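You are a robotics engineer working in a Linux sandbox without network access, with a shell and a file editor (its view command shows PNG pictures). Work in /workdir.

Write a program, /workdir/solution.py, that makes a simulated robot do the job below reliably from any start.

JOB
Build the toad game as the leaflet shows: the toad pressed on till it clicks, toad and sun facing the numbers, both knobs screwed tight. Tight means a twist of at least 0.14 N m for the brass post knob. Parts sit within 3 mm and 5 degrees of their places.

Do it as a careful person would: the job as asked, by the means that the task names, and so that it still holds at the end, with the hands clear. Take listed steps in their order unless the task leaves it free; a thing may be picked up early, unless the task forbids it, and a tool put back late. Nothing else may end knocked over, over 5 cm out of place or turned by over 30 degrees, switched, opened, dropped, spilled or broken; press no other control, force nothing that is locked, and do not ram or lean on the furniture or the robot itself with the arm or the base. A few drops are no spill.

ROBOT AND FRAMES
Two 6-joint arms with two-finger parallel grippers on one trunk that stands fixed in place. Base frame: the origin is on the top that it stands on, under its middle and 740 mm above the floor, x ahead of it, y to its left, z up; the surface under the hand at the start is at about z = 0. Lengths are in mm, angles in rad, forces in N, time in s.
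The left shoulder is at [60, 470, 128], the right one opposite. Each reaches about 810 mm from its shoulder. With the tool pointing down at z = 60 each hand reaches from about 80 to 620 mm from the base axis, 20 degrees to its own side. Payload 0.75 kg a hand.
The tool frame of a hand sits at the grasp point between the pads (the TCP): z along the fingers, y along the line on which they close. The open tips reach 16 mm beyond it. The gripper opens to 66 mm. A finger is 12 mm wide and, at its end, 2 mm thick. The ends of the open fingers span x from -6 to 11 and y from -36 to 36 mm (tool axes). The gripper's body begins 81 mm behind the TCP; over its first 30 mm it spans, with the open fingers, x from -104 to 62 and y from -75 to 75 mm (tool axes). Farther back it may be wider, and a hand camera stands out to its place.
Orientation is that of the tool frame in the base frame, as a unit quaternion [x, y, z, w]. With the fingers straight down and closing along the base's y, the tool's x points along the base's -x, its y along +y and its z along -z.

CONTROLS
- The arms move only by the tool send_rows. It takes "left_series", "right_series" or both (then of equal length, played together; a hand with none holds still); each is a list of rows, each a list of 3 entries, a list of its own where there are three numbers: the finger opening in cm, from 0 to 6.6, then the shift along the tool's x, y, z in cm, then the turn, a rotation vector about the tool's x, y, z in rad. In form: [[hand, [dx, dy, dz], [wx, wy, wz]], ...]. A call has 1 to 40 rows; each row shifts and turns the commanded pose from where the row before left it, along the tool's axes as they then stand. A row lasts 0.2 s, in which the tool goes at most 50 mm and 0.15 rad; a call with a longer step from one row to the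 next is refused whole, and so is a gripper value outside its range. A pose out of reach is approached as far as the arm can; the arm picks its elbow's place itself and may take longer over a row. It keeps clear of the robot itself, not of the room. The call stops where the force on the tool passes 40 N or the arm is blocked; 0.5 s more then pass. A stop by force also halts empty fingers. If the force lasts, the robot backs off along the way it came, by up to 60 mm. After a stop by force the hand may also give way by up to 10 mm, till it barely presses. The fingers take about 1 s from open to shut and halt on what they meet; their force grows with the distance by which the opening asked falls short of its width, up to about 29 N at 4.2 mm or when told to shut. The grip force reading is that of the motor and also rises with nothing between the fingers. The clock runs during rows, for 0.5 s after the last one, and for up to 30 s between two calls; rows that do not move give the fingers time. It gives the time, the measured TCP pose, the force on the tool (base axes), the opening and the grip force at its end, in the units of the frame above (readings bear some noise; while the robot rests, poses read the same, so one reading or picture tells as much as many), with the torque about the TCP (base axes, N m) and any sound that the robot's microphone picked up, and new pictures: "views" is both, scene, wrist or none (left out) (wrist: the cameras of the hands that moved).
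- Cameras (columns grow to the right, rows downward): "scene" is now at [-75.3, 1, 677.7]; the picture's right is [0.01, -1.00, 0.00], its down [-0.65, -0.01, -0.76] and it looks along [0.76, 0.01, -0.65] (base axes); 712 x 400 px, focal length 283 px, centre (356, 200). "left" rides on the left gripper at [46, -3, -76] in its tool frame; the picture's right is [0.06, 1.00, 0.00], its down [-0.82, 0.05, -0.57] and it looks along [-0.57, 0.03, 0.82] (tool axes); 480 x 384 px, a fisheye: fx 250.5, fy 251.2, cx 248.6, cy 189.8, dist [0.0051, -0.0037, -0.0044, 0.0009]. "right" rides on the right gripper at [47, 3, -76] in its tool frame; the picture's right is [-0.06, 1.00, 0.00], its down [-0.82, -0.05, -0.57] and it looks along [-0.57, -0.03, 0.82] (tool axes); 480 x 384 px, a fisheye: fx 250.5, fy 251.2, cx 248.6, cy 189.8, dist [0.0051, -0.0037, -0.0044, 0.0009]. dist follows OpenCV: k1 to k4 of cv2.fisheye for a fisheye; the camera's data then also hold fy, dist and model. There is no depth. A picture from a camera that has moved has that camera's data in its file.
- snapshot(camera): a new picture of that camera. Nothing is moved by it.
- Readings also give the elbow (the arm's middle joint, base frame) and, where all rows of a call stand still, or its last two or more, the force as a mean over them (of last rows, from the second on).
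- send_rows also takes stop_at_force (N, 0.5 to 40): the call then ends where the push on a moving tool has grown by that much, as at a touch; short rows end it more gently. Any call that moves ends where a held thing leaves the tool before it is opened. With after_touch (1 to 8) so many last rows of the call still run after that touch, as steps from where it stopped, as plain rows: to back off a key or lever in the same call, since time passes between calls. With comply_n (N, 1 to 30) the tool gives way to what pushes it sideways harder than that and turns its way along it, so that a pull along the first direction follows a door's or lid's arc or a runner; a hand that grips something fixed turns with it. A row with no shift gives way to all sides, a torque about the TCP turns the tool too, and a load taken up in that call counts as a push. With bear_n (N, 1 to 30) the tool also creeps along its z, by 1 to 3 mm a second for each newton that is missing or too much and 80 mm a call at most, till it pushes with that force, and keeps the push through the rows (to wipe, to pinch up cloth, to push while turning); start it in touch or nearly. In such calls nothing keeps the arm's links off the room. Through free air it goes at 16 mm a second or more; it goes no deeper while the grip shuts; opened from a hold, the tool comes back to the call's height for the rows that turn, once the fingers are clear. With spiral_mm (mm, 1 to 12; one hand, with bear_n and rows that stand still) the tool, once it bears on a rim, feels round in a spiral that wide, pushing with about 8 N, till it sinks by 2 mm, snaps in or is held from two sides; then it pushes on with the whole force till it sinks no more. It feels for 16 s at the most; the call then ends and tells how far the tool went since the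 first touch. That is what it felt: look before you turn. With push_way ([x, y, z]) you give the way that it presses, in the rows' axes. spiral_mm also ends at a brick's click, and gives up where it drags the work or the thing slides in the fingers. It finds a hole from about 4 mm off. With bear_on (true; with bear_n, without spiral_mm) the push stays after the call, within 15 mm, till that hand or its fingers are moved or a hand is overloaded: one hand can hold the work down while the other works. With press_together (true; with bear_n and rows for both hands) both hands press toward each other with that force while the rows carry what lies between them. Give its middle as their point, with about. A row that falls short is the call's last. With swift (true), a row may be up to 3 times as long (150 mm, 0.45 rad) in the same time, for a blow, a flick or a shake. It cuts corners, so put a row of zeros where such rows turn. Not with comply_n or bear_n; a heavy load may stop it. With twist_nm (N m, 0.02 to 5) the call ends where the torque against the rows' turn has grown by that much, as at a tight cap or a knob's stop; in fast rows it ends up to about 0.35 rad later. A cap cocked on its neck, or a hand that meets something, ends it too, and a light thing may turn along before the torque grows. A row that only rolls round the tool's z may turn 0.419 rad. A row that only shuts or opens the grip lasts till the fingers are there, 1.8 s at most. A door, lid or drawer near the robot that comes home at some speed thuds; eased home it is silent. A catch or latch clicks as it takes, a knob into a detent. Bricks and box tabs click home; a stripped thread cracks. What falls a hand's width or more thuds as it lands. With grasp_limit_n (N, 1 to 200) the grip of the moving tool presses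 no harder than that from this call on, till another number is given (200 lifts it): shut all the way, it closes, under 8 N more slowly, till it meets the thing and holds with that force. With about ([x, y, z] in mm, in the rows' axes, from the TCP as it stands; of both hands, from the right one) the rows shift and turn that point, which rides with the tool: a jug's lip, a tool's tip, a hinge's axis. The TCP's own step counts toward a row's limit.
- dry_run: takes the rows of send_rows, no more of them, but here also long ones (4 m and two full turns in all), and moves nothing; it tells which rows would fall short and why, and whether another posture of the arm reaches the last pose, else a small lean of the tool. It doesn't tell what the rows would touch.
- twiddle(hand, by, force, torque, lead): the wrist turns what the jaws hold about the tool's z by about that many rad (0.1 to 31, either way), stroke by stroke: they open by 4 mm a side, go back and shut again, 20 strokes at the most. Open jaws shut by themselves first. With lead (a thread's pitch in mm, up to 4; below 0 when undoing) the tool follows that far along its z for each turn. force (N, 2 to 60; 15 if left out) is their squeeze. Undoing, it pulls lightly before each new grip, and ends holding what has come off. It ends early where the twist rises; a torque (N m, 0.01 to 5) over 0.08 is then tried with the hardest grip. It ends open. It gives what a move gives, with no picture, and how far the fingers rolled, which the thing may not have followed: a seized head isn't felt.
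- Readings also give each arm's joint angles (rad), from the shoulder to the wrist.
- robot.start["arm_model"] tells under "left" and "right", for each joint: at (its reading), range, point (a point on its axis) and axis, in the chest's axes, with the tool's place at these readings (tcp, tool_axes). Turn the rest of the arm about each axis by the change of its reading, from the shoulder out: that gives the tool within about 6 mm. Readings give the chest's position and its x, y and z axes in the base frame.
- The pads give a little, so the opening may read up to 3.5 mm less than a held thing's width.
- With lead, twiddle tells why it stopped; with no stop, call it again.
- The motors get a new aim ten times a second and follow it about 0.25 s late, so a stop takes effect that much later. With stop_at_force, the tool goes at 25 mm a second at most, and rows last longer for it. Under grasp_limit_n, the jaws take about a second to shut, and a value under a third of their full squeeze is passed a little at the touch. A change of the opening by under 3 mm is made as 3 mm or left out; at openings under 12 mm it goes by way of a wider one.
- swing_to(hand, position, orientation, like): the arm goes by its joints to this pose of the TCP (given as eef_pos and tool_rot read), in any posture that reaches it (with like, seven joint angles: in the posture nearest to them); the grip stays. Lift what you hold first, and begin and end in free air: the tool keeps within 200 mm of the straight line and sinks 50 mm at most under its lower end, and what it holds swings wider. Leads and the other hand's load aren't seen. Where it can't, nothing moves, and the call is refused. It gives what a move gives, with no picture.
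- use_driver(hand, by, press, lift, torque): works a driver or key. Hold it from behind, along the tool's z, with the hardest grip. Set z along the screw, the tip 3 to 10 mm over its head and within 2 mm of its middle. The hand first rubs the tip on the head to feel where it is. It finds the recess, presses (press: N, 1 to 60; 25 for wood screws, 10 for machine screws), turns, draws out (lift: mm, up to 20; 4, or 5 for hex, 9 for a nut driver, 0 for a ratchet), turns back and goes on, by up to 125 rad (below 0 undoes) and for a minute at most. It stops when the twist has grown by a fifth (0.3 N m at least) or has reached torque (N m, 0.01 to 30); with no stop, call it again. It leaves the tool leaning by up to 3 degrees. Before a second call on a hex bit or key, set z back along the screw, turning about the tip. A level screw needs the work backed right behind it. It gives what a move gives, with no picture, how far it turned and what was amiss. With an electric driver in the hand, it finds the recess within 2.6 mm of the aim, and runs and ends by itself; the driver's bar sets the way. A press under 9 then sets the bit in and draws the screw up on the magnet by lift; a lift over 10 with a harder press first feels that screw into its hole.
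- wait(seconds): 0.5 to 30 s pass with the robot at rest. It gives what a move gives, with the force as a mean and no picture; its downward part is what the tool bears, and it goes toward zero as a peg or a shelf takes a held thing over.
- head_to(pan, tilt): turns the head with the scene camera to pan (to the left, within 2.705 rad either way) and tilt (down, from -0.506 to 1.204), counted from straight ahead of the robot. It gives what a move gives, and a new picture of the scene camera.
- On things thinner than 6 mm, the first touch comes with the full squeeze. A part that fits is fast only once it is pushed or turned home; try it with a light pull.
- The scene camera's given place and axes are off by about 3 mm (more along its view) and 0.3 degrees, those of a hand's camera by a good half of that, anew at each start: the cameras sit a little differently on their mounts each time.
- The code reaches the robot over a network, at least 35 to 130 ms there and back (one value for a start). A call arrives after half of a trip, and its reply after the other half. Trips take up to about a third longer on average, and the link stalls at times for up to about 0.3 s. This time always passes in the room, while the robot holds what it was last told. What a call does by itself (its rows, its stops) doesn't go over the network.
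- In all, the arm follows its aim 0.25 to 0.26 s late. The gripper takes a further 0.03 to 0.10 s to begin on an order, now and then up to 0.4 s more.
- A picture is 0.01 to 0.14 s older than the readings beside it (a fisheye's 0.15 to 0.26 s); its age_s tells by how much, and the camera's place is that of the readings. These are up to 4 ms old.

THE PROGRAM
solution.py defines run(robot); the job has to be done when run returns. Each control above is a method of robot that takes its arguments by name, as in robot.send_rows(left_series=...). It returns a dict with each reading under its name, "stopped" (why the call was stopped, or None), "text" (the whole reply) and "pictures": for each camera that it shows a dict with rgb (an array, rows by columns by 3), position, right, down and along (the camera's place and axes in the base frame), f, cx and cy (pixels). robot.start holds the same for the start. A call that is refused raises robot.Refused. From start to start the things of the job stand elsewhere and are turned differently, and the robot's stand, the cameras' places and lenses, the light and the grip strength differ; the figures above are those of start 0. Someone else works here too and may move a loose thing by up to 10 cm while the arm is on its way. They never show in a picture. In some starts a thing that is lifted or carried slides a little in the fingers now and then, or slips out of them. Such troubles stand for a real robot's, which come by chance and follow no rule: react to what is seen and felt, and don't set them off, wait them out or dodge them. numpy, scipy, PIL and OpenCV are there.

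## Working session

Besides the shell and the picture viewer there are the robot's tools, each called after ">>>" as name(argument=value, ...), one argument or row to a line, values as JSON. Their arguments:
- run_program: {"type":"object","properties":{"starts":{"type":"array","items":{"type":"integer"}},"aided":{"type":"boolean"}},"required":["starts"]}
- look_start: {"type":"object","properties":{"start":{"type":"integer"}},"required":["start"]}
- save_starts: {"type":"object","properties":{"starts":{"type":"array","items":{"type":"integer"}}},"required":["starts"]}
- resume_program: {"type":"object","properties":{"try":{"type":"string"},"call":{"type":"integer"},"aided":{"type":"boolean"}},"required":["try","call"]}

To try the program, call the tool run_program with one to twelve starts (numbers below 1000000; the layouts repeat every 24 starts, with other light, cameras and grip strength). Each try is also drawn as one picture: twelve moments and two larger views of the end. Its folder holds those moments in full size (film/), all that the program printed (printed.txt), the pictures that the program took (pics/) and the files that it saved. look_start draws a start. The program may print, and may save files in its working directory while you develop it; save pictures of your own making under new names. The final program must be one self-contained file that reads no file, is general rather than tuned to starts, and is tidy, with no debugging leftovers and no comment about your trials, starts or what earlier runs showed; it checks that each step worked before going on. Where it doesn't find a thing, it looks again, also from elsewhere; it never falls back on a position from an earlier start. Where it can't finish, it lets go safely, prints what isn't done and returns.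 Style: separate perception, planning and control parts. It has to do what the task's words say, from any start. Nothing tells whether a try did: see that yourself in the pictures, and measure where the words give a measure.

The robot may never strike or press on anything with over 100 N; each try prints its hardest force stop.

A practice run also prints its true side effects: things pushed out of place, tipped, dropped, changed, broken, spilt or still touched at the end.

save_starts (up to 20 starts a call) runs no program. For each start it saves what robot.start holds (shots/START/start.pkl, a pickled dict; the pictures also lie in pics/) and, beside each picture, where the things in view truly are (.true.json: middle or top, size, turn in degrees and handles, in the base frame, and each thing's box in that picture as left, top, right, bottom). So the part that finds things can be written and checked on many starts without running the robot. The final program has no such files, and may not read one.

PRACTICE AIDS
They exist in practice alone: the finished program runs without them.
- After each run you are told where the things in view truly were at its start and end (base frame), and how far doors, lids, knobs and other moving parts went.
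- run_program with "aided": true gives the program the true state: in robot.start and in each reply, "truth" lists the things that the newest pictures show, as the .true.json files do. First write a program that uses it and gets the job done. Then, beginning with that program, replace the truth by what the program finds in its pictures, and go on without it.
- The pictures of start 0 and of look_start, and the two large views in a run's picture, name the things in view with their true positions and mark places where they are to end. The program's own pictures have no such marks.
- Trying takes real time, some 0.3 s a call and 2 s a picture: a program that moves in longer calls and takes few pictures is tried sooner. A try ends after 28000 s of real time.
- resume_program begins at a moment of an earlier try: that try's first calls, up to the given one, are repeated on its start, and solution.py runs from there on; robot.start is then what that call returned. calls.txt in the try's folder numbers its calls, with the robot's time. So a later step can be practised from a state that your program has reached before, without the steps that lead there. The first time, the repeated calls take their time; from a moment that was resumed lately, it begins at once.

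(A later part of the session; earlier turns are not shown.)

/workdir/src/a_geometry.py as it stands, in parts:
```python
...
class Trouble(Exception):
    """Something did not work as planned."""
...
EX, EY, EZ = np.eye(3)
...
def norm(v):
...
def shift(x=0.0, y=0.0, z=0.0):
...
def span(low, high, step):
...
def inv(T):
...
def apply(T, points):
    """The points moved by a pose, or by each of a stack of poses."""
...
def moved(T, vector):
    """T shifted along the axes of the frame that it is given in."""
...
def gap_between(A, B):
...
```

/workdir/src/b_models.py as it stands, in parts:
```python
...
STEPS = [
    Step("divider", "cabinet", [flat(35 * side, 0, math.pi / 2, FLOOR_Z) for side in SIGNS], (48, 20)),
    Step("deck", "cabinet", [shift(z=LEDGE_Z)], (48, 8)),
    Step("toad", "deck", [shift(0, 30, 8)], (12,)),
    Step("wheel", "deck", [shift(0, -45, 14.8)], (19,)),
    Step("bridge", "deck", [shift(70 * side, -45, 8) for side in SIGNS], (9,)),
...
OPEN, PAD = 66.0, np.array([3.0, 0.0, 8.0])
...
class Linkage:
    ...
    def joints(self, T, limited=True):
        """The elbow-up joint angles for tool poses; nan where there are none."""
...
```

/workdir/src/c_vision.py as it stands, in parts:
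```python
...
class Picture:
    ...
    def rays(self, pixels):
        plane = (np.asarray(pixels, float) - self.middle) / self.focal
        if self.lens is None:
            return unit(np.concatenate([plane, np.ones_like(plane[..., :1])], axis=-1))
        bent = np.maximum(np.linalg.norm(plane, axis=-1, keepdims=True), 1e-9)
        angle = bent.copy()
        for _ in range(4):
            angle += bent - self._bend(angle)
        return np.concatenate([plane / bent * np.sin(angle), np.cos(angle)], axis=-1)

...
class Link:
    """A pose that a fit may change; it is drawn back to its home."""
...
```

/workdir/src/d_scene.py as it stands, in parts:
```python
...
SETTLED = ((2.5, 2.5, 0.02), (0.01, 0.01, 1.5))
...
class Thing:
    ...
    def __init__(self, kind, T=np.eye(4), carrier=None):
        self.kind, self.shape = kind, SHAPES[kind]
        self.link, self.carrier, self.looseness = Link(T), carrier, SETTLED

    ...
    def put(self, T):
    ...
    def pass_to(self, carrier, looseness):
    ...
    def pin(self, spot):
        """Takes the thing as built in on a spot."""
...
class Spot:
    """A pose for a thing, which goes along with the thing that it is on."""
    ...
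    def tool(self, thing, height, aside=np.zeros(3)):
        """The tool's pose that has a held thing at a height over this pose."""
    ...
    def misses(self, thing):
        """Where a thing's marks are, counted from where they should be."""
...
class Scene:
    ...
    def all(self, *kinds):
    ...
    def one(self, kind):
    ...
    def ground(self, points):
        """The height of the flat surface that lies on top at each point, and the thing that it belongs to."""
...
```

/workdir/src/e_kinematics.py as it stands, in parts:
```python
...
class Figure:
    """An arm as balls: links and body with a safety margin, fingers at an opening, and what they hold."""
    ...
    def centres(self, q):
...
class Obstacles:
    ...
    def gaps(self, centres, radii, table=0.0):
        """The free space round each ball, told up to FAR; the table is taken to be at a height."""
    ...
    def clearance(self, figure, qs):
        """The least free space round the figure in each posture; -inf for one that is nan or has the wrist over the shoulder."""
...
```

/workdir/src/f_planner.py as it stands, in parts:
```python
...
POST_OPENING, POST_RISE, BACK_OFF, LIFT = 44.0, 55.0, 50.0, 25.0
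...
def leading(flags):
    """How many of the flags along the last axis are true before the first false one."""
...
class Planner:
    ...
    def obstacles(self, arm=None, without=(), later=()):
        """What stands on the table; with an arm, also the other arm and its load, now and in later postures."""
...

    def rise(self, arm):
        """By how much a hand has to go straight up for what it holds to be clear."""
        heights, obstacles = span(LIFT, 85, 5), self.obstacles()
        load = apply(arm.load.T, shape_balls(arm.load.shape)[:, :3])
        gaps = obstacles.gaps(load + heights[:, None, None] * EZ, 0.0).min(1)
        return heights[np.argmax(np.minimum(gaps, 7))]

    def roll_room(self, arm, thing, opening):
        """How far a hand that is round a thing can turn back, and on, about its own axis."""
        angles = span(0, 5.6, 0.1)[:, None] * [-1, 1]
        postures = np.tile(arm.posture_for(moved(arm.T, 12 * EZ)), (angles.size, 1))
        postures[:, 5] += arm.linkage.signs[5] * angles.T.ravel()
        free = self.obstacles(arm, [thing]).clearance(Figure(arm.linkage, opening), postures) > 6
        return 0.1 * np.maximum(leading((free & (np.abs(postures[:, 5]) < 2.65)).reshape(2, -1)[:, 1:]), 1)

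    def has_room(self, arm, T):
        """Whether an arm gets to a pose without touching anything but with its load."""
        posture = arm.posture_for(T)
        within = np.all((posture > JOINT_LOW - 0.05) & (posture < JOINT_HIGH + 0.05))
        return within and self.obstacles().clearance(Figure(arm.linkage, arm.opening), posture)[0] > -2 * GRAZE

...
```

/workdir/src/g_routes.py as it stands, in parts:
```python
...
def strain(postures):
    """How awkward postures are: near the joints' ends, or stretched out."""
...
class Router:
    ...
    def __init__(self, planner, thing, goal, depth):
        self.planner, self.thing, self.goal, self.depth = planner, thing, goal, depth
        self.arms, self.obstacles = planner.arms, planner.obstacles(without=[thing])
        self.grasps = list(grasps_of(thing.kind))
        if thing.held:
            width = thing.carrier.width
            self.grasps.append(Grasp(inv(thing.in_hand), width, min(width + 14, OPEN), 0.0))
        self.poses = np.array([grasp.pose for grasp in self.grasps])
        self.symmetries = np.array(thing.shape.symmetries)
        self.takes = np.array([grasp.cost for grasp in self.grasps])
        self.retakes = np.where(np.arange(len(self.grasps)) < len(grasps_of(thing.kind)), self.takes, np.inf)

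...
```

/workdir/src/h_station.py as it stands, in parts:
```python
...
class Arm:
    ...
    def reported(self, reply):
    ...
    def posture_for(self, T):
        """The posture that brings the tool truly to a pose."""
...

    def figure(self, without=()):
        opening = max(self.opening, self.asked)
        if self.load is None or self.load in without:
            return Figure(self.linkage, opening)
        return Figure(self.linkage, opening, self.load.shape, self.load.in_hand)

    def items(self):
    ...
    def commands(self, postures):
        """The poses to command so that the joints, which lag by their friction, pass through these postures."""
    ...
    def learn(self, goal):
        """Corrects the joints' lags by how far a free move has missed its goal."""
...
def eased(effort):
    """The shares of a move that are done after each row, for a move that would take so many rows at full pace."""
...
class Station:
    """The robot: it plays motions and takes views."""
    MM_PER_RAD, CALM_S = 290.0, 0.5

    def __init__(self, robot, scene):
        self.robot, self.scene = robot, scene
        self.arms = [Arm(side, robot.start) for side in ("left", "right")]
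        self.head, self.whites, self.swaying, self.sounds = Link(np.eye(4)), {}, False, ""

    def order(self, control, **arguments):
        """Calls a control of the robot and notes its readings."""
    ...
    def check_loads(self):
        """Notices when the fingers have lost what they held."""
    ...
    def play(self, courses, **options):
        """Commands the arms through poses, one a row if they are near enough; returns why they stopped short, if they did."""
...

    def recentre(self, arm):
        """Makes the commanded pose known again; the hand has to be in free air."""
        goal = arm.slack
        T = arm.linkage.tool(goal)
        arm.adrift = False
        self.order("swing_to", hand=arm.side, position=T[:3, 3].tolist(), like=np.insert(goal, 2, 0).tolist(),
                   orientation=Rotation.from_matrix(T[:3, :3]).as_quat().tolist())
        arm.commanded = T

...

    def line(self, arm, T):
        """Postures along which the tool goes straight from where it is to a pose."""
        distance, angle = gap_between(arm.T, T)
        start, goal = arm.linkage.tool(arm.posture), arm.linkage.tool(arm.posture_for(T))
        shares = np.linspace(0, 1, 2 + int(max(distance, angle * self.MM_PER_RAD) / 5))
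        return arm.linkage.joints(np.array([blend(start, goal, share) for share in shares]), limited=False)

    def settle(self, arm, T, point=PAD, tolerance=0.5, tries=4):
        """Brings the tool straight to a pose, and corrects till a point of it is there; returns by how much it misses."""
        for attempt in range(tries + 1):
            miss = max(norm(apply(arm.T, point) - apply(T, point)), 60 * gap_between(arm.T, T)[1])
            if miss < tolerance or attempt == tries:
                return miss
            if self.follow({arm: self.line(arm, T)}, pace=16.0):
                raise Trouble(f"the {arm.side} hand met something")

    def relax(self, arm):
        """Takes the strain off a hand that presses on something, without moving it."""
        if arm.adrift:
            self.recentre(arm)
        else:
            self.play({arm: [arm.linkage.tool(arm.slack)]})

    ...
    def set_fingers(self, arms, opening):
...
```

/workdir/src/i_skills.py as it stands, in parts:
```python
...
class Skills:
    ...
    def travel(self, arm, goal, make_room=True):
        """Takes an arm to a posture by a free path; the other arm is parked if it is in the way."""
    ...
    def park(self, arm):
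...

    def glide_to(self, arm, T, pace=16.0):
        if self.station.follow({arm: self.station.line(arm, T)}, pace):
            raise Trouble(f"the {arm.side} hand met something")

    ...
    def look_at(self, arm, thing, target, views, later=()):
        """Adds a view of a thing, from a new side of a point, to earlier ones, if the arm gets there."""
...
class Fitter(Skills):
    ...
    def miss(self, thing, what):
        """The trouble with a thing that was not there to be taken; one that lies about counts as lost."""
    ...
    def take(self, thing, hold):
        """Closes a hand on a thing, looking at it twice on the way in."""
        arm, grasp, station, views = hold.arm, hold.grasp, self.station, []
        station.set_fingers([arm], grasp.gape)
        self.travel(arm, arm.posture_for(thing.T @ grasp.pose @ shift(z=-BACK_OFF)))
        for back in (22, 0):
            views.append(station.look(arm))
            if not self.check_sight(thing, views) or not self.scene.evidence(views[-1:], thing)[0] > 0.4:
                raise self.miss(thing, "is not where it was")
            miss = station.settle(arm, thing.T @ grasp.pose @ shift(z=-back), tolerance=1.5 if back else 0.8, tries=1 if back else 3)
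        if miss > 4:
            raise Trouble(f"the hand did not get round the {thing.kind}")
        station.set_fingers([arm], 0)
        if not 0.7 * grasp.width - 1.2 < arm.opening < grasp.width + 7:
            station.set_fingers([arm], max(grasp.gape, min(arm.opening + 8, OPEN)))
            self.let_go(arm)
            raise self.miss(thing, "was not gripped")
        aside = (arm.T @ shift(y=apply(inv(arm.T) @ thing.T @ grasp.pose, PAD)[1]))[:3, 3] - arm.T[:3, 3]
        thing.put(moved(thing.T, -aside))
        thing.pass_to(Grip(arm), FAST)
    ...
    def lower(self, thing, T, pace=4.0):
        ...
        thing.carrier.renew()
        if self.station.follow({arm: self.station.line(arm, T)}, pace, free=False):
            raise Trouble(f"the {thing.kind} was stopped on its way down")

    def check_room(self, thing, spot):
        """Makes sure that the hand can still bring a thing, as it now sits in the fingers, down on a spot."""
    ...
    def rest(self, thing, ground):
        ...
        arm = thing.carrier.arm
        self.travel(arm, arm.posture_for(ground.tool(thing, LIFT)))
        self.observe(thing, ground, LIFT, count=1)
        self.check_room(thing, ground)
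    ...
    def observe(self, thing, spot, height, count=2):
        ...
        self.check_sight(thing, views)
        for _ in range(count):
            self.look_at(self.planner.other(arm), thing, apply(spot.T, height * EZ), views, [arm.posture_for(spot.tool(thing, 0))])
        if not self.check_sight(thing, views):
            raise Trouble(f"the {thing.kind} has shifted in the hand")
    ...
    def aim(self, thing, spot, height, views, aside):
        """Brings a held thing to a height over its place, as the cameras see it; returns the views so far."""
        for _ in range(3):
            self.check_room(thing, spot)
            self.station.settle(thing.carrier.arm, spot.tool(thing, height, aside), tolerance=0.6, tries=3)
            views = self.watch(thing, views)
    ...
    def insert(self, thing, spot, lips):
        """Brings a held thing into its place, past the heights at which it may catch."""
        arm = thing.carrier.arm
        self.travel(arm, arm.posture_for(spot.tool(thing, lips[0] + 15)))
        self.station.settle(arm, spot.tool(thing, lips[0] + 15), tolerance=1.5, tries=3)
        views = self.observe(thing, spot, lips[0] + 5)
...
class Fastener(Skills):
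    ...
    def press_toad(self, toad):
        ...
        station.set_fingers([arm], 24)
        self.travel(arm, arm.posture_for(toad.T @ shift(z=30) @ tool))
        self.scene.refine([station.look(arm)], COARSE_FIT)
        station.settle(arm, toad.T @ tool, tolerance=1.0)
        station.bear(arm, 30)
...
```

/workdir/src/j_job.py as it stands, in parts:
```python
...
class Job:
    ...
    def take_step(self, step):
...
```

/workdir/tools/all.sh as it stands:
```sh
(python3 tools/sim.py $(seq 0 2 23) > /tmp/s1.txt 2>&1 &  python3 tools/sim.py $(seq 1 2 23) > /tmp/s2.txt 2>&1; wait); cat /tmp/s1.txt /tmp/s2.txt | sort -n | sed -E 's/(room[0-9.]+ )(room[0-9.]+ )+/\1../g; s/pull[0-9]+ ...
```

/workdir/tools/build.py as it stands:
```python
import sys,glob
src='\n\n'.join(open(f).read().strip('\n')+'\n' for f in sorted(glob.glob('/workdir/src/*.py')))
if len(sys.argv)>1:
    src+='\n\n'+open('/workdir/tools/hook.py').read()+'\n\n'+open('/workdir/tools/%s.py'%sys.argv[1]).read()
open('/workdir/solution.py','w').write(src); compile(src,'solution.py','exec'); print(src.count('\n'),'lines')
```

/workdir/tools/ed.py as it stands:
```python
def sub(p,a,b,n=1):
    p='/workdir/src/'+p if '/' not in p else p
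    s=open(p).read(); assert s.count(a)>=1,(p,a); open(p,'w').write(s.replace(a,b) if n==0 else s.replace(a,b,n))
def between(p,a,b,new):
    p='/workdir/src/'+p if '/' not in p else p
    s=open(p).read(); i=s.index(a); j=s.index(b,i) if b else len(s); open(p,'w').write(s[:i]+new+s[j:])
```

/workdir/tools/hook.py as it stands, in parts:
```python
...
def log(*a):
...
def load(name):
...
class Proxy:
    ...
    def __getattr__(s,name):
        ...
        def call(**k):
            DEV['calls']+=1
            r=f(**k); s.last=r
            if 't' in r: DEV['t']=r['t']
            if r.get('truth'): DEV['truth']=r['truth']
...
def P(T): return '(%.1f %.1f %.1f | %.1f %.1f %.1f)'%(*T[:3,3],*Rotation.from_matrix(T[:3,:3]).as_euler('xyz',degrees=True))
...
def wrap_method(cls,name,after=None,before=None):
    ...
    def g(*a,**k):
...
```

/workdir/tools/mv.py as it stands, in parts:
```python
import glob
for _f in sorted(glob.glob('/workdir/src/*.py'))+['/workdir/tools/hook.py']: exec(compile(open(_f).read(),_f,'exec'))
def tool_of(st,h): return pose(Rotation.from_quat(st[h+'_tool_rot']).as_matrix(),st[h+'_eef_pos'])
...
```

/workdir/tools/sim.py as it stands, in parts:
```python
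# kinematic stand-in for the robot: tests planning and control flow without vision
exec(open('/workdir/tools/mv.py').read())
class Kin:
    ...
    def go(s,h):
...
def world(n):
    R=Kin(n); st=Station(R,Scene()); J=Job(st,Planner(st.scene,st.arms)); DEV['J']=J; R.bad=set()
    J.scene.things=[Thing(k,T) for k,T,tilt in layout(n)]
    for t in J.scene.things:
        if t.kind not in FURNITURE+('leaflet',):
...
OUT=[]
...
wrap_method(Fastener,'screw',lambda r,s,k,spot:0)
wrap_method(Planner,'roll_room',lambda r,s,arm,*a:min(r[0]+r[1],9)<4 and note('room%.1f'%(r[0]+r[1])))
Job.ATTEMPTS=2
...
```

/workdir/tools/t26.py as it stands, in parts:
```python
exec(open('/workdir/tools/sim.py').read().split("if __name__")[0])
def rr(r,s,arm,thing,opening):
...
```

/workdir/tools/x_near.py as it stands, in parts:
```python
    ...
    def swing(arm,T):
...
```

```bash
cd /workdir; cat > /tmp/e.py <<'E'
import sys; sys.path.insert(0,'/workdir/tools')
from ed import *
between('h_station.py','    def recentre(self, arm):','    def line(self, arm, T):','''    def swing(self, arm, T):
        """Commands an arm by its joints to a near pose, which it follows more exactly than a row."""
        like = np.insert(arm.linkage.joints(T, limited=False), 2, 0)
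        reply = self.order("swing_to", hand=arm.side, position=T[:3, 3].tolist(), like=like.tolist(),
                           orientation=Rotation.from_matrix(T[:3, :3]).as_quat().tolist())
        arm.commanded, arm.adrift = (arm.reported(reply), True) if reply["stopped"] else (T, False)
        return reply["stopped"]

    def creep(self, courses):
        """Like play, but one pose after the other by the joints, as far as the robot allows that."""
        for arm, course in courses.items():
            for T in course:
                try:
                    stopped = self.swing(arm, T)
                except Trouble:
                    stopped = self.play({arm: [T]})
                self.check_loads()
                if stopped:
                    return stopped
        return None

    def recentre(self, arm):
        """Makes the commanded pose known again, at one in which the arm stays without strain."""
        arm.adrift = False
        self.swing(arm, arm.linkage.tool(arm.slack))

    def follow(self, paths, pace=32.0, free=True, exact=False):
        """Moves the arms along closely spaced postures, at a pace in mm a row; returns why they stopped short."""
        efforts = []
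        for arm, path in paths.items():
            tools = arm.linkage.tool(path)
            angles = Rotation.from_matrix((inv(tools[:-1]) @ tools[1:])[:, :3, :3]).magnitude()
            efforts += [np.linalg.norm(np.diff(tools[:, :3, 3], axis=0), axis=1), angles * self.MM_PER_RAD]
        marks = np.r_[0, np.cumsum(np.max(efforts, axis=0) + 1e-6)] / pace
        times = eased(marks[-1]) * marks[-1]
        courses = {arm: arm.commands(np.array([np.interp(times, marks, joint) for joint in path.T]).T) for arm, path in paths.items()}
        stopped = self.creep(courses) if exact else self.play(courses)
        for arm, path in paths.items() if free and not stopped else ():
            arm.learn(path[-1])
        return stopped

''')
between('h_station.py','    def settle(self, arm, T','    def relax(self, arm):','''    def settle(self, arm, T, tolerance, tries):
        """Brings the tool straight to a pose, and corrects till it is there; returns by how much it misses."""
        bias = arm.bias
        for _ in range(tries):
            if arm.miss(T) < tolerance:
                break
            if self.follow({arm: self.line(arm, T)}, pace=16.0, exact=gap_between(arm.T, T)[0] < 7):
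                raise Trouble(f"the {arm.side} hand met something")
        if arm.miss(T) > self.BLOCKED_MM:
            arm.bias = bias
        return arm.miss(T)

''')
sub('h_station.py','MM_PER_RAD, CALM_S = 290.0, 0.5','MM_PER_RAD, CALM_S, BLOCKED_MM = 290.0, 0.5, 4.0')
sub('h_station.py','''    def figure(self, without=()):''','''    def miss(self, T):
        """How far the pads are from where a pose of the tool has them; or the foot of a load, whose height counts less."""
        if self.load is None:
            return max(norm(apply(self.T, PAD) - apply(T, PAD)), 60 * gap_between(self.T, T)[1])
        marks = apply(self.load.in_hand, self.load.shape.marks)
        return np.abs((apply(self.T, marks) - apply(T, marks)) * (1, 1, 0.35)).max()

    def figure(self, without=()):''')
sub('f_planner.py','''    def rise(self, arm):''','''    def elbow_room(self, arm, poses):
        """The least free space between the arms when one has its tool at some poses."""
        other, postures = self.other(arm), np.array([arm.posture_for(T) for T in poses])
        mine, theirs = arm.figure(), other.figure()
        return min(np.min(cdist(centres, theirs.centres(other.posture)) - theirs.radii - mine.radii[:, None]) for centres in mine.centres(postures))

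    def rise(self, arm):''')
sub('i_skills.py','''    def glide_to(self, arm, T, pace=16.0):
        if self''','''    def make_room(self, arm, poses, gap):
        """Parks the other arm if it is empty and nearer than a gap to where this one is to go."""
        other = self.planner.other(arm)
        if other.load is None and self.planner.elbow_room(arm, poses) < gap:
            self.park(other)

    def approach(self, arm, T, *later):
        """Takes a hand to a pose from which it will go straight on to later ones."""
        self.make_room(arm, later, 16)
        self.travel(arm, arm.posture_for(T))

    def glide_to(self, arm, T, pace=16.0):
        self.make_room(arm, [T], min(5, self.planner.elbow_room(arm, [arm.T]) - 1))
        if self''')
sub('i_skills.py','''        self.travel(arm, arm.posture_for(thing.T @ grasp.pose @ shift(z=-BACK_OFF)))
''','''        self.approach(arm, thing.T @ grasp.pose @ shift(z=-BACK_OFF), thing.T @ grasp.pose)
''')
sub('i_skills.py','''        if miss > 4:
            raise Trouble(f"the hand did not get round the {thing.kind}")
        station.set_fingers([arm], 0)
        if not 0.7 * grasp.width - 1.2 < arm.opening < grasp.width + 7:
''','''        if miss > station.BLOCKED_MM:
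            thing.failed_grasps.append(grasp.pose)
            raise Trouble(f"the hand did not get round the {thing.kind}")
        station.set_fingers([arm], 0)
        if not 0.7 * grasp.width - 1.2 < arm.opening < grasp.width + 7:
            thing.failed_grasps.append(grasp.pose)
''')
sub('i_skills.py','self.station.line(arm, T)}, pace, free=False):\n            raise Trouble(f"the {thing.kind} was stopped','self.station.line(arm, T)}, pace, free=False, exact=True):\n            raise Trouble(f"the {thing.kind} was stopped')
sub('i_skills.py','''        self.travel(arm, arm.posture_for(ground.tool(thing, LIFT)))
''','''        self.approach(arm, ground.tool(thing, LIFT), ground.tool(thing, 0))
''')
sub('i_skills.py','''        self.travel(arm, arm.posture_for(spot.tool(thing, lips[0] + 15)))
''','''        self.approach(arm, spot.tool(thing, lips[0] + 15), spot.tool(thing, 0))
''')
sub('i_skills.py','''        self.travel(arm, arm.posture_for(toad.T @ shift(z=30) @ tool))
''','''        self.approach(arm, toad.T @ shift(z=30) @ tool, toad.T @ tool)
''')
sub('i_skills.py','station.settle(arm, toad.T @ tool, tolerance=1.0)','station.settle(arm, toad.T @ tool, tolerance=1.0, tries=4)')
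sub('i_skills.py','''        for _ in range(count):
            self.look_at(self.planner.other(arm), thing, apply(spot.T, height * EZ), views, [arm.posture_for(spot.tool(thing, 0))])
''','''        later = [arm.posture_for(spot.tool(thing, 0) @ shift(z=-back)) for back in (0, BACK_OFF)]
        for _ in range(count):
            self.look_at(self.planner.other(arm), thing, apply(spot.T, height * EZ), views, later)
''')
sub('i_skills.py','''        for _ in range(3):
            self.check_room(thing, spot)
            self.station.settle(thing.carrier.arm, spot.tool(thing, height, aside), tolerance=0.6, tries=3)''','''        for _ in range(4):
            self.check_room(thing, spot)
            self.station.settle(thing.carrier.arm, spot.tool(thing, height, aside), tolerance=0.55, tries=6)''')
sub('d_scene.py','self.link, self.carrier, self.looseness = Link(T), carrier, SETTLED','self.link, self.carrier, self.looseness, self.failed_grasps = Link(T), carrier, SETTLED, []')
sub('g_routes.py','''        self.takes = np.array([grasp.cost for grasp in self.grasps])
''','''        self.takes = np.array([grasp.cost for grasp in self.grasps], float)
        for failed in thing.failed_grasps:
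            unlike = np.linalg.norm((self.symmetries[:, None] @ self.poses - failed) * (20, 20, 20, 1), axis=(2, 3)).min(0)
            self.takes += 5 * np.exp(-(unlike / 8) ** 2)
''')
sub('b_models.py','(48, 20)','(48, 40, 20)')
sub('/workdir/tools/hook.py',"    DEV['J']=J\n","    DEV['J']=J\n    for t in J.scene.things+J.parts: t.__dict__.setdefault('failed_grasps',[])\n")
sub('/workdir/tools/hook.py',"            r=f(**k); s.last=r\n","""            try: r=f(**k)
            except s.Refused as e: log('REFUSED',name,str(e)[:200]); raise
            s.last=r
            if name=='swing_to' and r['t']-DEV['t']>1.6: log('slow swing %.1f'%(r['t']-DEV['t']))
""")
E
python3 /tmp/e.py; grep -n "follow(" src/*.py | cut -c1-170; python3 tools/sim.py 9 2
```

```text
src/h_station.py:259:    def follow(self, paths, pace=32.0, free=True, exact=False):
src/h_station.py:287:            if self.follow({arm: self.line(arm, T)}, pace=16.0, exact=gap_between(arm.T, T)[0] < 7):
src/i_skills.py:20:        if self.station.follow({arm: np.vstack([joint_line(a, b) for a, b in zip(path, path[1:])])}):
src/i_skills.py:41:        if self.station.follow({arm: self.station.line(arm, T)}, pace):
src/i_skills.py:202:            stopped = station.follow({arm: np.linspace(arm.posture, goal, 8) for arm, goal in goals.items()}, 12)
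src/i_skills.py:208:            station.follow({arm: arm.linkage.joints(track @ hold, limited=False) for arm, hold in zip(self.arms, holds)}, 16, free=False)
src/i_skills.py:213:        station.follow({arm: np.linspace(arm.posture, arm.posture_for(moved(arm.T, POST_RISE * EZ)), 8) for arm in self.arms}, 16)
src/i_skills.py:283:        if self.station.follow({arm: self.station.line(arm, T)}, pace, free=False, exact=True):
src/i_skills.py:413:                station.follow({arm: station.line(arm, moved(arm.T, -depth * EZ))}, 3.0, free=False)
9 [430.  69.] pull13/c0 pull17/c1 divi:L divi:L deck:R knob:R knob:L toad:R toad:L whee:R whee:L brid:L brid:L sun :L side:L side:L side:Rh knob:L room3.0 knob:R | calls 791 pics 221 t 1211 cpu 96 
2 [470. -43.] pull19/c1 pull20/c15 divi:L divi:L divi:Rh deck:R knob:R knob:L toad:R whee:R brid:L brid:L brid:R sun :L side:L side:L side:Rh knob:L room0.2 room0.2 room0.2 knob:R room2.8 | calls 781 pics 219 t 1208 cpu 114 
```

```bash
cd /workdir; cat > /tmp/a.py <<'E'
import sys; sys.argv=['x']; __name__='x'
exec(open('/workdir/tools/sim.py').read())
def rr(r,s,arm,thing,opening):
    q=arm.posture_for(moved(arm.T,12*EZ)); f=Figure(arm.linkage,opening); g=s.obstacles(arm,[thing]).gaps(f.centres(q),f.radii); k=g.argmin()
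    builtins.print('room',r,np.round(q,2),'gap %.1f'%g[k],apply(inv(arm.linkage.tool(q)),f.centres(q)[k]),f.centres(q)[k],P(inv(thing.T)@arm.T))
wrap_method(Planner,'roll_room',rr)
J,R=world(2); J.scene.one('cabinet').put(J.site)
sc=J.scene
for st in STEPS[:7]:
    for t,p in zip(sc.all(st.kind),st.places): b=sc.one(st.base); t.pin(Spot(b,b.T@p))
    J.open_places[st.kind]=[]
ks=sc.all('knob'); ks[0].pass_to(None,SETTLED); ks[0].put(shift(297,125,0))
J.take_step(STEPS[-1]); print(OUT); builtins.print(OUT)
E
python3 /tmp/a.py
```

```text
room [2.5 0.5] [0.9  0.53 1.1  0.   1.54 0.12] gap 17.2 [  1.2 -20.8  14. ] [353.52  67.72 125.41] (0.1 -0.4 18.4 | 179.9 -1.6 105.2)
room [3.  2.2] [ 0.9   0.53  1.11 -0.01  1.54 -0.37] gap 16.5 [ 1.2 20.8 14. ] [387.9   88.27 124.36] (-0.9 -0.5 14.4 | -179.8 -1.6 76.8)
room [0.1 5.2] [ 0.9   0.5   1.13 -0.    1.5   2.62] gap 20.0 [ 1.2 20.8 14. ] [349.25  76.51 130.02] (0.1 -0.9 20.1 | -179.8 -0.3 -111.4)
room [4.9 0.3] [ 0.9   0.5   1.13 -0.    1.5  -2.28] gap 20.0 [  1.2 -20.8  14. ] [371.57 101.55 129.99] (0.1 -0.9 25.1 | 179.8 -0.2 -32.0)
room [0.1 5.2] [ 0.9   0.5   1.14 -0.    1.5   2.62] gap 18.0 [ -2.5 -20.8  14. ] [389.2   87.17 125.48] (0.0 -0.0 20.5 | -180.0 -0.0 -111.4)
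room [4.9 0.3] [ 0.9   0.5   1.14 -0.    1.5  -2.28] gap 18.1 [ 1.2 20.8 14. ] [369.48  60.76 125.48] (0.0 -0.0 20.5 | -180.0 -0.0 -32.0)
room [0.1 5.2] [ 0.9   0.5   1.14 -0.    1.5   2.62] gap 18.0 [ -2.5 -20.8  14. ] [389.2   87.17 125.48] (0.0 -0.0 20.5 | -180.0 -0.0 -111.4)
room [4.9 0.3] [ 0.9   0.5   1.14 -0.    1.5  -2.28] gap 18.1 [ 1.2 20.8 14. ] [369.48  60.76 125.48] (0.0 -0.0 20.5 | -180.0 -0.0 -32.0)
room [0.1 5.2] [ 0.9   0.5   1.14 -0.    1.5   2.62] gap 18.0 [ -2.5 -20.8  14. ] [389.2   87.17 125.48] (0.0 -0.0 20.5 | -180.0 -0.0 -111.4)
room [4.9 0.3] [ 0.9   0.5   1.14 -0.    1.5  -2.28] gap 18.1 [ 1.2 20.8 14. ] [369.48  60.76 125.48] (0.0 -0.0 20.5 | -180.0 -0.0 -32.0)
room [0.1 5.2] [ 0.9   0.5   1.14 -0.    1.5   2.62] gap 18.0 [ -2.5 -20.8  14. ] [389.2   87.17 125.48] (0.0 -0.0 20.5 | -180.0 -0.0 -111.4)
room [4.9 0.3] [ 0.9   0.5   1.14 -0.    1.5  -2.28] gap 18.1 [ 1.2 20.8 14. ] [369.48  60.76 125.48] (0.0 -0.0 20.5 | -180.0 -0.0 -32.0)
room [0.1 5.2] [ 0.9   0.5   1.14 -0.    1.5   2.62] gap 18.0 [ -2.5 -20.8  14. ] [389.2   87.17 125.48] (0.0 -0.0 20.5 | -180.0 -0.0 -111.4)
room [4.9 0.3] [ 0.9   0.5   1.14 -0.    1.5  -2.28] gap 18.1 [ 1.2 20.8 14. ] [369.48  60.76 125.48] (0.0 -0.0 20.5 | -180.0 -0.0 -32.0)
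room [0.1 5.2] [ 0.9   0.5   1.14 -0.    1.5   2.62] gap 18.0 [ -2.5 -20.8  14. ] [389.2   87.17 125.48] (0.0 -0.0 20.5 | -180.0 -0.0 -111.4)
room [4.9 0.3] [ 0.9   0.5   1.14 -0.    1.5  -2.28] gap 18.1 [ 1.2 20.8 14. ] [369.48  60.76 125.48] (0.0 -0.0 20.5 | -180.0 -0.0 -32.0)
room [0.1 5.2] [ 0.9   0.5   1.14 -0.    1.5   2.62] gap 18.0 [ -2.5 -20.8  14. ] [389.2   87.17 125.48] (0.0 -0.0 20.5 | -180.0 -0.0 -111.4)
room [4.9 0.3] [ 0.9   0.5   1.14 -0.    1.5  -2.34] gap 18.1 [ 1.2 20.8 14. ] [368.28  60.77 125.48] (0.0 -0.0 20.5 | -180.0 -0.0 -35.3)
room [0.1 5.2] [ 0.9   0.5   1.14 -0.    1.5   2.56] gap 18.1 [ -2.5 -20.8  14. ] [389.49  86.   125.48] (0.0 -0.0 20.5 | -180.0 0.0 -114.7)
room [0.3 2.9] [ 0.78  0.3   1.47 -0.02  1.4  -0.26] gap 17.1 [ 1.2 20.8 14. ] [ 351.23 -157.17  125.06] (-1.8 -0.4 18.2 | -179.4 -1.9 15.0)
room [3.9 1.3] [0.76 0.3  1.49 0.03 1.39 1.3 ] gap 10.6 [-2.5 20.8 14. ] [ 381.83 -151.22  118.23] (-0.3 0.3 8.8 | -178.5 -1.9 -76.3)
room [0.1 5.2] [ 0.77  0.27  1.49 -0.    1.37 -2.58] gap 19.9 [ 1.2 20.8 14. ] [ 375.37 -186.85  130.27] (-1.1 0.0 20.3 | -179.8 -0.3 147.0)
room [4.9 0.3] [ 0.77  0.27  1.49 -0.    1.37  2.32] gap 20.1 [ -2.5 -20.8  14. ] [ 349.14 -169.76  130.22] (-1.1 0.0 25.3 | 179.7 -0.2 -133.6)
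room [0.1 5.2] [ 0.77  0.27  1.5  -0.    1.36 -2.58] gap 17.8 [ -2.5 -20.8  14. ] [ 362.24 -147.77  125.47] (-0.0 0.0 20.5 | 180.0 0.0 147.0)
room [4.9 0.3] [ 0.77  0.27  1.5  -0.    1.36  2.32] gap 18.2 [ -2.5 -20.8  14. ] [ 348.28 -170.6   125.47] (-0.0 0.0 20.5 | -180.0 0.0 -133.6)
room [0.1 5.2] [ 0.77  0.27  1.5  -0.    1.36 -2.58] gap 17.8 [ -2.5 -20.8  14. ] [ 362.24 -147.77  125.47] (-0.0 0.0 20.5 | 180.0 0.0 147.0)
room [4.9 0.3] [ 0.77  0.27  1.5  -0.    1.36  2.32] gap 18.2 [ -2.5 -20.8  14. ] [ 348.28 -170.6   125.47] (-0.0 0.0 20.5 | -180.0 0.0 -133.6)
room [0.1 5.2] [ 0.77  0.27  1.5  -0.    1.36 -2.58] gap 17.8 [ -2.5 -20.8  14. ] [ 362.24 -147.77  125.47] (-0.0 0.0 20.5 | 180.0 0.0 147.0)
room [4.9 0.3] [ 0.77  0.27  1.5  -0.    1.36  2.32] gap 18.2 [ -2.5 -20.8  14. ] [ 348.28 -170.6   125.47] (-0.0 0.0 20.5 | -180.0 0.0 -133.6)
room [0.1 5.2] [ 0.77  0.27  1.5  -0.    1.36 -2.58] gap 17.8 [ -2.5 -20.8  14. ] [ 362.24 -147.77  125.47] (-0.0 0.0 20.5 | 180.0 0.0 147.0)
room [4.9 0.3] [ 0.77  0.27  1.5  -0.    1.36  2.32] gap 18.2 [ -2.5 -20.8  14. ] [ 348.28 -170.6   125.47] (-0.0 0.0 20.5 | -180.0 0.0 -133.6)
room [0.1 5.2] [ 0.77  0.27  1.5  -0.    1.36 -2.58] gap 17.8 [ -2.5 -20.8  14. ] [ 362.24 -147.77  125.47] (-0.0 0.0 20.5 | 180.0 0.0 147.0)
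room [4.9 0.3] [ 0.77  0.27  1.5  -0.    1.36  2.32] gap 18.2 [ -2.5 -20.8  14. ] [ 348.28 -170.6   125.47] (-0.0 0.0 20.5 | -180.0 0.0 -133.6)
room [0.1 5.2] [ 0.77  0.27  1.5  -0.    1.36 -2.58] gap 17.8 [ -2.5 -20.8  14. ] [ 362.24 -147.77  125.47] (-0.0 0.0 20.5 | 180.0 0.0 147.0)
room [4.9 0.3] [ 0.77  0.27  1.5  -0.    1.36  2.32] gap 18.2 [ -2.5 -20.8  14. ] [ 348.28 -170.6   125.47] (-0.0 0.0 20.5 | -180.0 0.0 -133.6)
room [0.1 5.2] [ 0.77  0.27  1.5  -0.    1.36 -2.58] gap 17.8 [ -2.5 -20.8  14. ] [ 362.24 -147.77  125.47] (-0.0 0.0 20.5 | 180.0 0.0 147.0)
room [5.  0.2] [ 0.77  0.27  1.5  -0.    1.36  2.38] gap 18.2 [-2.5 20.8 14. ] [ 389.72 -170.78  125.47] (-0.0 0.0 20.5 | -180.0 0.0 -136.9)
room [0.1 5.2] [ 0.77  0.27  1.5  -0.    1.36 -2.62] gap 17.8 [ -2.5 -20.8  14. ] [ 361.41 -148.07  125.47] (-0.0 0.0 20.5 | 180.0 0.0 149.4)
['knob:L', 'room3.0', 'knob:R', 'room3.2', "!!['knob:L', 'room3.0', 'knob:R', 'room3.2']"]
```

```bash
cd /workdir; cat > /tmp/e.py <<'E'
import sys; sys.path.insert(0,'/workdir/tools')
from ed import *
between('f_planner.py','        angles = span(0, 5.6, 0.1)[:, None]','    def has_room','''        angles = arm.linkage.signs[5] * np.outer((-1, 1), span(0.1, 5.6, 0.1)).ravel()
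        postures = arm.posture_for(moved(arm.T, 12 * EZ)) + np.outer(angles, np.eye(6)[5])
        free = self.obstacles(arm, [thing]).clearance(Figure(arm.linkage, opening), postures) > 6
        return 0.1 * np.maximum(leading((free & (np.sign(angles) * postures[:, 5] < 2.65)).reshape(2, -1)), 1)

''')
E
python3 /tmp/e.py; python3 tools/build.py x_full; (nohup bash tools/all.sh > /tmp/all.txt 2>&1 &)
```

```text
2949 lines
```

>>> run_program(
  starts=[153],
  aided=true,
)

```text
start 153: the program ran to its end; ended at 1893 s after 1232 calls; force stops 0; side effects: none; picture: runs/050_start153/film.png
truly, at the start (base frame, mm): toad game cabinet middle [480.0, 74.0, 59.0], turned -178.0 degrees; cream sun board middle [405.0, 382.0, 58.0], turned 86.0 degrees; red side board middle [451.0, 378.0, 32.0], turned 86.0 degrees; red side board middle [497.0, 375.0, 32.0], turned 86.0 degrees; pale divider middle [543.0, 371.0, 28.0], turned 86.0 degrees; pale divider middle [589.0, 368.0, 28.0], turned 86.0 degrees; green deck middle [494.0, -232.0, 40.0], turned 87.0 degrees; yellow paddle wheel middle [639.0, -240.0, 16.0], turned 87.0 degrees; chrome bridge middle [637.0, 304.0, 23.0], turned 86.0 degrees; chrome bridge middle [643.0, 450.0, 23.0], turned -124.0 degrees; brass toad middle [647.0, -158.0, 34.0], turned 87.0 degrees; brass post knob middle [638.0, -400.0, 9.0], turned -13.0 degrees; brass post knob middle [466.0, -403.0, 9.0], turned -165.0 degrees; toad game leaflet middle [194.0, -55.0, 133.0], turned 96.0 degrees; grey parts tray middle [544.0, -235.0, 12.0], turned 87.0 degrees
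truly, at the end (base frame, mm): toad game cabinet middle [424.0, 76.0, 59.0], turned 93.0 degrees; cream sun board middle [326.0, 70.0, 119.0], turned 93.0 degrees; red side board middle [417.0, 198.0, 93.0], turned -177.0 degrees; red side board middle [431.0, -46.0, 93.0], turned 3.0 degrees; pale divider middle [423.0, 111.0, 33.0], turned 3.0 degrees; green deck middle [425.0, 75.0, 75.0], turned 93.0 degrees; yellow paddle wheel middle [470.0, 77.0, 84.0], turned -87.0 degrees; chrome bridge middle [474.0, 8.0, 84.0], turned 93.0 degrees; chrome bridge middle [466.0, 148.0, 84.0], turned 93.0 degrees; brass toad middle [399.0, 74.0, 95.0], turned 91.0 degrees; brass post knob middle [317.0, 194.0, 115.0], turned -57.0 degrees; brass post knob middle [331.0, -54.0, 115.0], turned -83.0 degrees; grey parts tray middle [527.0, 377.0, 10.0], turned 86.0 degrees; grey parts tray middle [544.0, -235.0, 12.0], turned 87.0 degrees
[551] Trouble: the wheel is not where it was.
[724] Trouble: the hand did not get round the sun board.
[1232] open {} calls 1232 t 1893 real 2545
```

```bash
cd /workdir; cat /tmp/all.txt | cut -c1-260; grep -c . runs/050_start153/log.txt; grep "slow swing\|REFUSED\|settle miss\|REPLY" runs/050_start153/log.txt | cut -c1-200 | head -60
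```

```text
0 [430.  11.] divi:L divi:L divi:Rh deck:R knob:R knob:L views1 toad:R whee:R views1 whee:R brid:L brid:L sun :L side:L side:L side:Rh knob:R room2.9 knob:L | calls 753 pics 213 t 1110 cpu 80 
1 [430. -45.] divi:L divi:L divi:Rh deck:R knob:R knob:L views1 toad:R whee:R brid:L brid:L brid:R sun :L side:L side:L side:Rh knob:R room3.0 knob:L | calls 786 pics 220 t 1211 cpu 89 
2 [470. -43.] divi:L divi:L divi:Rh deck:R knob:R knob:L toad:R whee:R brid:L brid:L brid:R sun :L side:L side:L side:Rh knob:L knob:R room2.8 | calls 781 pics 219 t 1214 cpu 138 
3 [430. -44.] divi:L divi:L divi:Rh deck:R knob:R knob:L views1 toad:R whee:R brid:L brid:L brid:R sun :L side:L side:L side:Rh knob:R knob:L | calls 767 pics 215 t 1175 cpu 92 
4 [440.  55.] divi:L divi:L deck:R knob:R knob:L toad:R whee:R whee:L brid:L brid:L sun :L side:L side:L side:Rh knob:L room3.1 knob:R | calls 778 pics 219 t 1199 cpu 108 
5 [430.  56.] divi:L divi:L deck:R knob:R knob:L toad:R toad:L whee:R brid:L brid:L sun :L side:L side:L side:Rh knob:L knob:R | calls 757 pics 214 t 1149 cpu 97 
6 [430.  60.] divi:L divi:L deck:R knob:R knob:L toad:R whee:R whee:L brid:L brid:L sun :L side:L side:L side:Rh knob:L knob:R | calls 761 pics 216 t 1146 cpu 91 
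7 [430.  12.] divi:L divi:L deck:R knob:R knob:L toad:R whee:R brid:L brid:L sun :L side:L side:L side:Rh knob:L knob:R room2.9 | calls 746 pics 212 t 1149 cpu 70 
8 [430. -45.] divi:L divi:L divi:Rh deck:R knob:R knob:L views1 toad:R whee:R brid:L brid:L brid:R sun :L side:L side:L side:Rh knob:L | calls 656 pics 194 t 995 cpu 42 
9 [430.  69.] divi:L divi:L deck:R knob:R knob:L toad:R toad:L whee:R whee:L brid:L brid:L sun :L side:L side:L side:Rh knob:L knob:R | calls 792 pics 221 t 1225 cpu 83 
10 [430.  50.] divi:L divi:L deck:R knob:R knob:L views1 toad:R whee:R brid:L brid:L sun :L side:L side:L side:Rh knob:L knob:R | calls 743 pics 210 t 1151 cpu 69 
11 [430.  12.] divi:L divi:L divi:Rh deck:R knob:R knob:L views1 toad:R whee:R brid:L brid:L sun :L side:L side:L side:Rh knob:R room3.0 knob:L | calls 719 pics 206 t 1075 cpu 60 
12 [430.   6.] divi:L divi:L divi:Rh deck:R knob:R knob:L views1 toad:R toad:R whee:R brid:L brid:L sun :L side:L side:L side:Rh knob:R knob:L | calls 759 pics 214 t 1169 cpu 92 
13 [430. -44.] divi:L divi:L divi:Rh deck:R knob:R knob:L views1 toad:R whee:R brid:L brid:L brid:R sun :L side:L side:L side:Rh knob:L knob:R room2.7 | calls 778 pics 217 t 1199 cpu 71 
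14 [430. -43.] divi:L divi:L divi:Rh deck:R knob:R knob:L toad:R whee:R brid:L brid:L brid:R sun :L side:L side:L side:Rh knob:R knob:L | calls 774 pics 218 t 1177 cpu 138 
15 [430.  54.] divi:L divi:L deck:R knob:R knob:L toad:R whee:R whee:L brid:L brid:L sun :L side:L side:L side:Rh knob:L knob:R | calls 767 pics 216 t 1176 cpu 91 
16 [430.  76.] divi:L divi:L deck:R knob:R knob:L views1 toad:R whee:R whee:L brid:L brid:L sun :L side:L side:L side:Rh knob:L knob:R room1.9 | calls 760 pics 215 t 1143 cpu 77 
17 [430. -50.] divi:L divi:L divi:Rh deck:R knob:R knob:L toad:R whee:R brid:L brid:L brid:R sun :L side:L side:L side:Rh knob:R knob:L room2.8 | calls 778 pics 218 t 1196 cpu 124 
18 [430.  40.] divi:L divi:L deck:R knob:R knob:L views1 toad:R whee:R brid:L brid:L sun :L side:L side:L side:Rh knob:L knob:R room2.8 | calls 729 pics 207 t 1132 cpu 69 
19 [430. -42.] divi:L divi:L divi:Rh deck:R knob:R knob:L toad:R brid:L brid:L brid:R sun :L side:L side:L side:Rh knob:L room2.8 knob:R views1 knob:R room2.9 | calls 762 pics 209 t 1177 cpu 127 
20 [430.  -4.] divi:L divi:L deck:R knob:R knob:L views1 toad:R whee:R brid:L brid:L sun :L side:L side:L side:Rh knob:R room3.1 knob:L | calls 736 pics 210 t 1119 cpu 63 
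21 [430.  13.] divi:L divi:L deck:R knob:R knob:L toad:R whee:R brid:L brid:L sun :L side:L side:L side:Rh knob:L knob:R | calls 734 pics 211 t 1110 cpu 69 
22 [430. -45.] divi:L divi:L divi:Rh deck:R knob:R knob:L views1 toad:R whee:R brid:L brid:L brid:R sun :L side:L side:L side:Rh knob:R room3.0 knob:L | calls 759 pics 214 t 1157 cpu 103 
23 [430. -42.] divi:L divi:L divi:Rh deck:R knob:R knob:L views1 toad:R whee:R brid:L brid:L brid:R sun :L side:L side:L side:Rh knob:R knob:L room1.2 | calls 775 pics 217 t 1181 cpu 97 
523
[4 2 11] slow swing 5.4
[22 67 68] slow swing 3.0
[84 261 297] settle miss left 2.3 [-1.9  0.3  1.1] [ 0.7 -0.4  1.9] q [0.18 0.53 1.34 0.01 1.27 1.67] dq [ -2.  -7.   9.   6.  -1. -11.] bias [ 4. -4.  6.  1. -2.  5.]
[89 266 302] settle miss left 1.9 [ 1.5  0.7 -1. ] [ 4.9 -1.2 -1.8] q [ 0.18  0.56  1.36 -0.    1.21  1.68] dq [-1.  4. -3. -1. -4. -2.] bias [ 1. -4.  8.  1. -5.  1.]
[109 293 343] settle miss left 1.1 [0.4 0.8 0.2] [ 5.7 -3.7 -2.5] q [ 0.77  0.58  1.14 -0.    1.42  0.82] dq [-1. -0. -1. -1.  2.  1.] bias [-1.  2.  3.  1.  2. -0.]
[114 295 350] slow swing 2.1
[132 311 370] slow swing 1.9
[146 325 385] settle miss left 1.3 [ 0.9 -0.6  2. ] [-3.2  2.3 -0.1] q [ 0.77  0.6   1.19 -0.    1.34  0.82] dq [ 2. -2. -4. -5.  0. -3.] bias [-1. -1.  5. -0. -1.  0.]
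[151 328 392] slow swing 1.9
[157 333 400] slow swing 2.2
[182 361 431] settle miss left 2.9 [-1.3 -1.6  2. ] [1.  0.9 1.8] q [0.07 0.69 1.08 0.27 1.38 1.52] dq [  3. -10.  12.   2.  -6.   2.] bias [-1. -4.  8.  0. -4.  1.]
[208 406 494] settle miss left 1.5 [-0.1 -1.3  0. ] [ 6.5 -9.5 -0.3] q [ 0.94  0.68  0.99 -0.22  1.34 -2.1 ] dq [ 1.  5. -9.  1.  5.  3.] bias [ 2.  6. -2.  1.  2.  2.]
[213 409 502] slow swing 1.8
[220 415 513] slow swing 2.2
[236 429 533] slow swing 1.8
[251 442 552] slow swing 1.8
[261 450 565] slow swing 2.0
[314 528 657] settle miss right 2.2 [0.3 0.  5.4] [-1.7 -2.3 -4.6] q [0.91 0.79 0.72 0.36 1.23 2.37] dq [ -1.  -2. -14.  -1.  11.  -0.] bias [ 2.  4.  2. -4. -0.  2.]
[319 530 663] slow swing 1.7
[335 545 682] slow swing 1.9
[344 552 693] slow swing 1.6
[422 696 857] settle miss right 2.3 [ 0.5  2.2 -0.3] [-6.7 -4.7  1.7] q [ 0.64  0.8   1.13 -0.63  0.73 -2.11] dq [  2.   6. -10.   3.   2.  -3.] bias [ 1.  5. -7. -3.  5. -0.]
[483 824 1082] slow swing 2.0
[492 832 1094] slow swing 1.8
[511 860 1126] REPLY send_rows None | ["left joints allow a turn about the tool's z of: [4.014, -1.92]", 'heard: snap']
[521 878 1145] settle miss right 2.7 [ 1.6 -1.3  1.8] [-4.8 -2.6  2. ] q [ 0.59  0.68  1.38 -0.96  0.75 -0.23] dq [ -4.  -0.  -6.   7.   3. -14.] bias [-0. -0. -2.  3.  1. -3.]
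[564 958 1242] settle miss left 2.4 [ 0.2 -1.1  2.1] [-4.2  6.2 -0.9] q [ 0.89  0.67  0.99 -0.03  1.13  0.1 ] dq [ -0.   3. -11.   4.   7.   0.] bias [ 0.  0.  3. -0.  0.  3.]
[589 992 1291] slow swing 2.2
[643 1063 1382] slow swing 2.2
[666 1090 1416] settle miss left 3.0 [-1.8  1.5 -1.8] [-7.8  2.3 -0.1] q [0.18 0.71 1.09 0.26 1.09 1.55] dq [ -1.  -8.  21.  -0. -14.  -2.] bias [-0. -6. 10.  2. -6. -1.]
[671 1094 1420] settle miss left 1.8 [-1.1 -0.6 -1.2] [-6.4  1.3  0.2] q [0.19 0.76 1.07 0.26 1.05 1.55] dq [ 2. -2.  8. -0. -5.  4.] bias [  1.  -9.  15.   2. -10.   1.]
[696 1132 1476] slow swing 2.3
[705 1140 1487] slow swing 1.8
[719 1164 1513] settle miss left 4.4 [3.4 0.2 2.8] [ 0.4 -0.5  2.9] q [ 0.08  0.03  1.88  0.28  1.23 -1.66] dq [ -3.   5. -16.   2.   7.  -2.] bias [ 3. -8. 18. -2. -9.  4.]
[724 1169 1517] settle miss left 4.5 [3.4 0.2 2.9] [3.1 0.9 0.1] q [ 0.09  0.06  1.93  0.28  1.16 -1.66] dq [ -2.   2. -13.   0.   3.   2.] bias [ 3. -8. 18. -2. -9.  4.]
[734 1186 1529] settle miss left 2.7 [1.9 0.9 1.6] [0.5 0.5 2.7] q [0.06 0.03 1.9  0.28 1.23 1.47] dq [-4.  2. -8.  3.  3.  1.] bias [ 3. -5. 13. -1. -7.  4.]
[759 1220 1566] settle miss left 1.1 [ 0.5 -0.3  0.9] [-3.   4.3 -1.9] q [0.91 0.24 1.33 0.16 1.35 2.52] dq [-0. -1. -1. -0. -2.  3.] bias [ 2. -3.  7. -1. -5.  5.]
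[764 1222 1573] slow swing 2.4
[769 1227 1580] slow swing 2.8
[778 1236 1592] slow swing 1.6
[797 1259 1617] settle miss left 3.0 [0.1 0.9 2.9] [0.1 0.7 2.1] q [0.21 0.23 1.78 0.   1.14 1.71] dq [-2. -2. -7.  1. 13.  0.] bias [ 0. -5.  9.  0. -5.  3.]
[826 1298 1665] slow swing 2.6
[835 1306 1679] slow swing 1.6
[869 1359 1733] settle miss right 3.9 [-0.4  1.3  3.5] [-1.2 -1.3  0.6] q [0.96 0.18 1.5  0.02 0.72 2.16] dq [  5.  -3.  -3. -11.  -5.  18.] bias [ 1. -1.  2. -1. -3. -3.]
[898 1408 1796] slow swing 2.1
[951 1495 1927] slow swing 1.9
[968 1510 1959] slow swing 1.8
[1054 1651 2169] REPLY send_rows stopped in row 17 (left hand): the torque grew by the amount asked; the commanded pose is now the measured one | ["left joints allow a turn about the tool's z of: [3.3
[1067 1664 2186] REPLY send_rows stopped in row 3 (left hand): the torque grew by the amount asked; the commanded pose is now the measured one | ["left joints allow a turn about the tool's z of: [5.58
[1082 1681 2203] settle miss right 3.4 [-3.2  1.2  0.3] [0.3 0.4 1.7] q [0.17 0.32 1.79 0.01 1.03 0.95] dq [  2. -11.  17.   4. -10.   3.] bias [-0.  3. -3. -1. -0. -3.]
[1111 1717 2252] slow swing 1.9
[1117 1722 2260] slow swing 2.3
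[1204 1858 2492] REPLY send_rows stopped in row 15 (right hand): the torque grew by the amount asked; the commanded pose is now the measured one | ["right joints allow a turn about the tool's z of: [3
[1223 1877 2529] REPLY send_rows stopped in row 3 (right hand): the torque grew by the amount asked; the commanded pose is now the measured one | ["right joints allow a turn about the tool's z of: [5.
```

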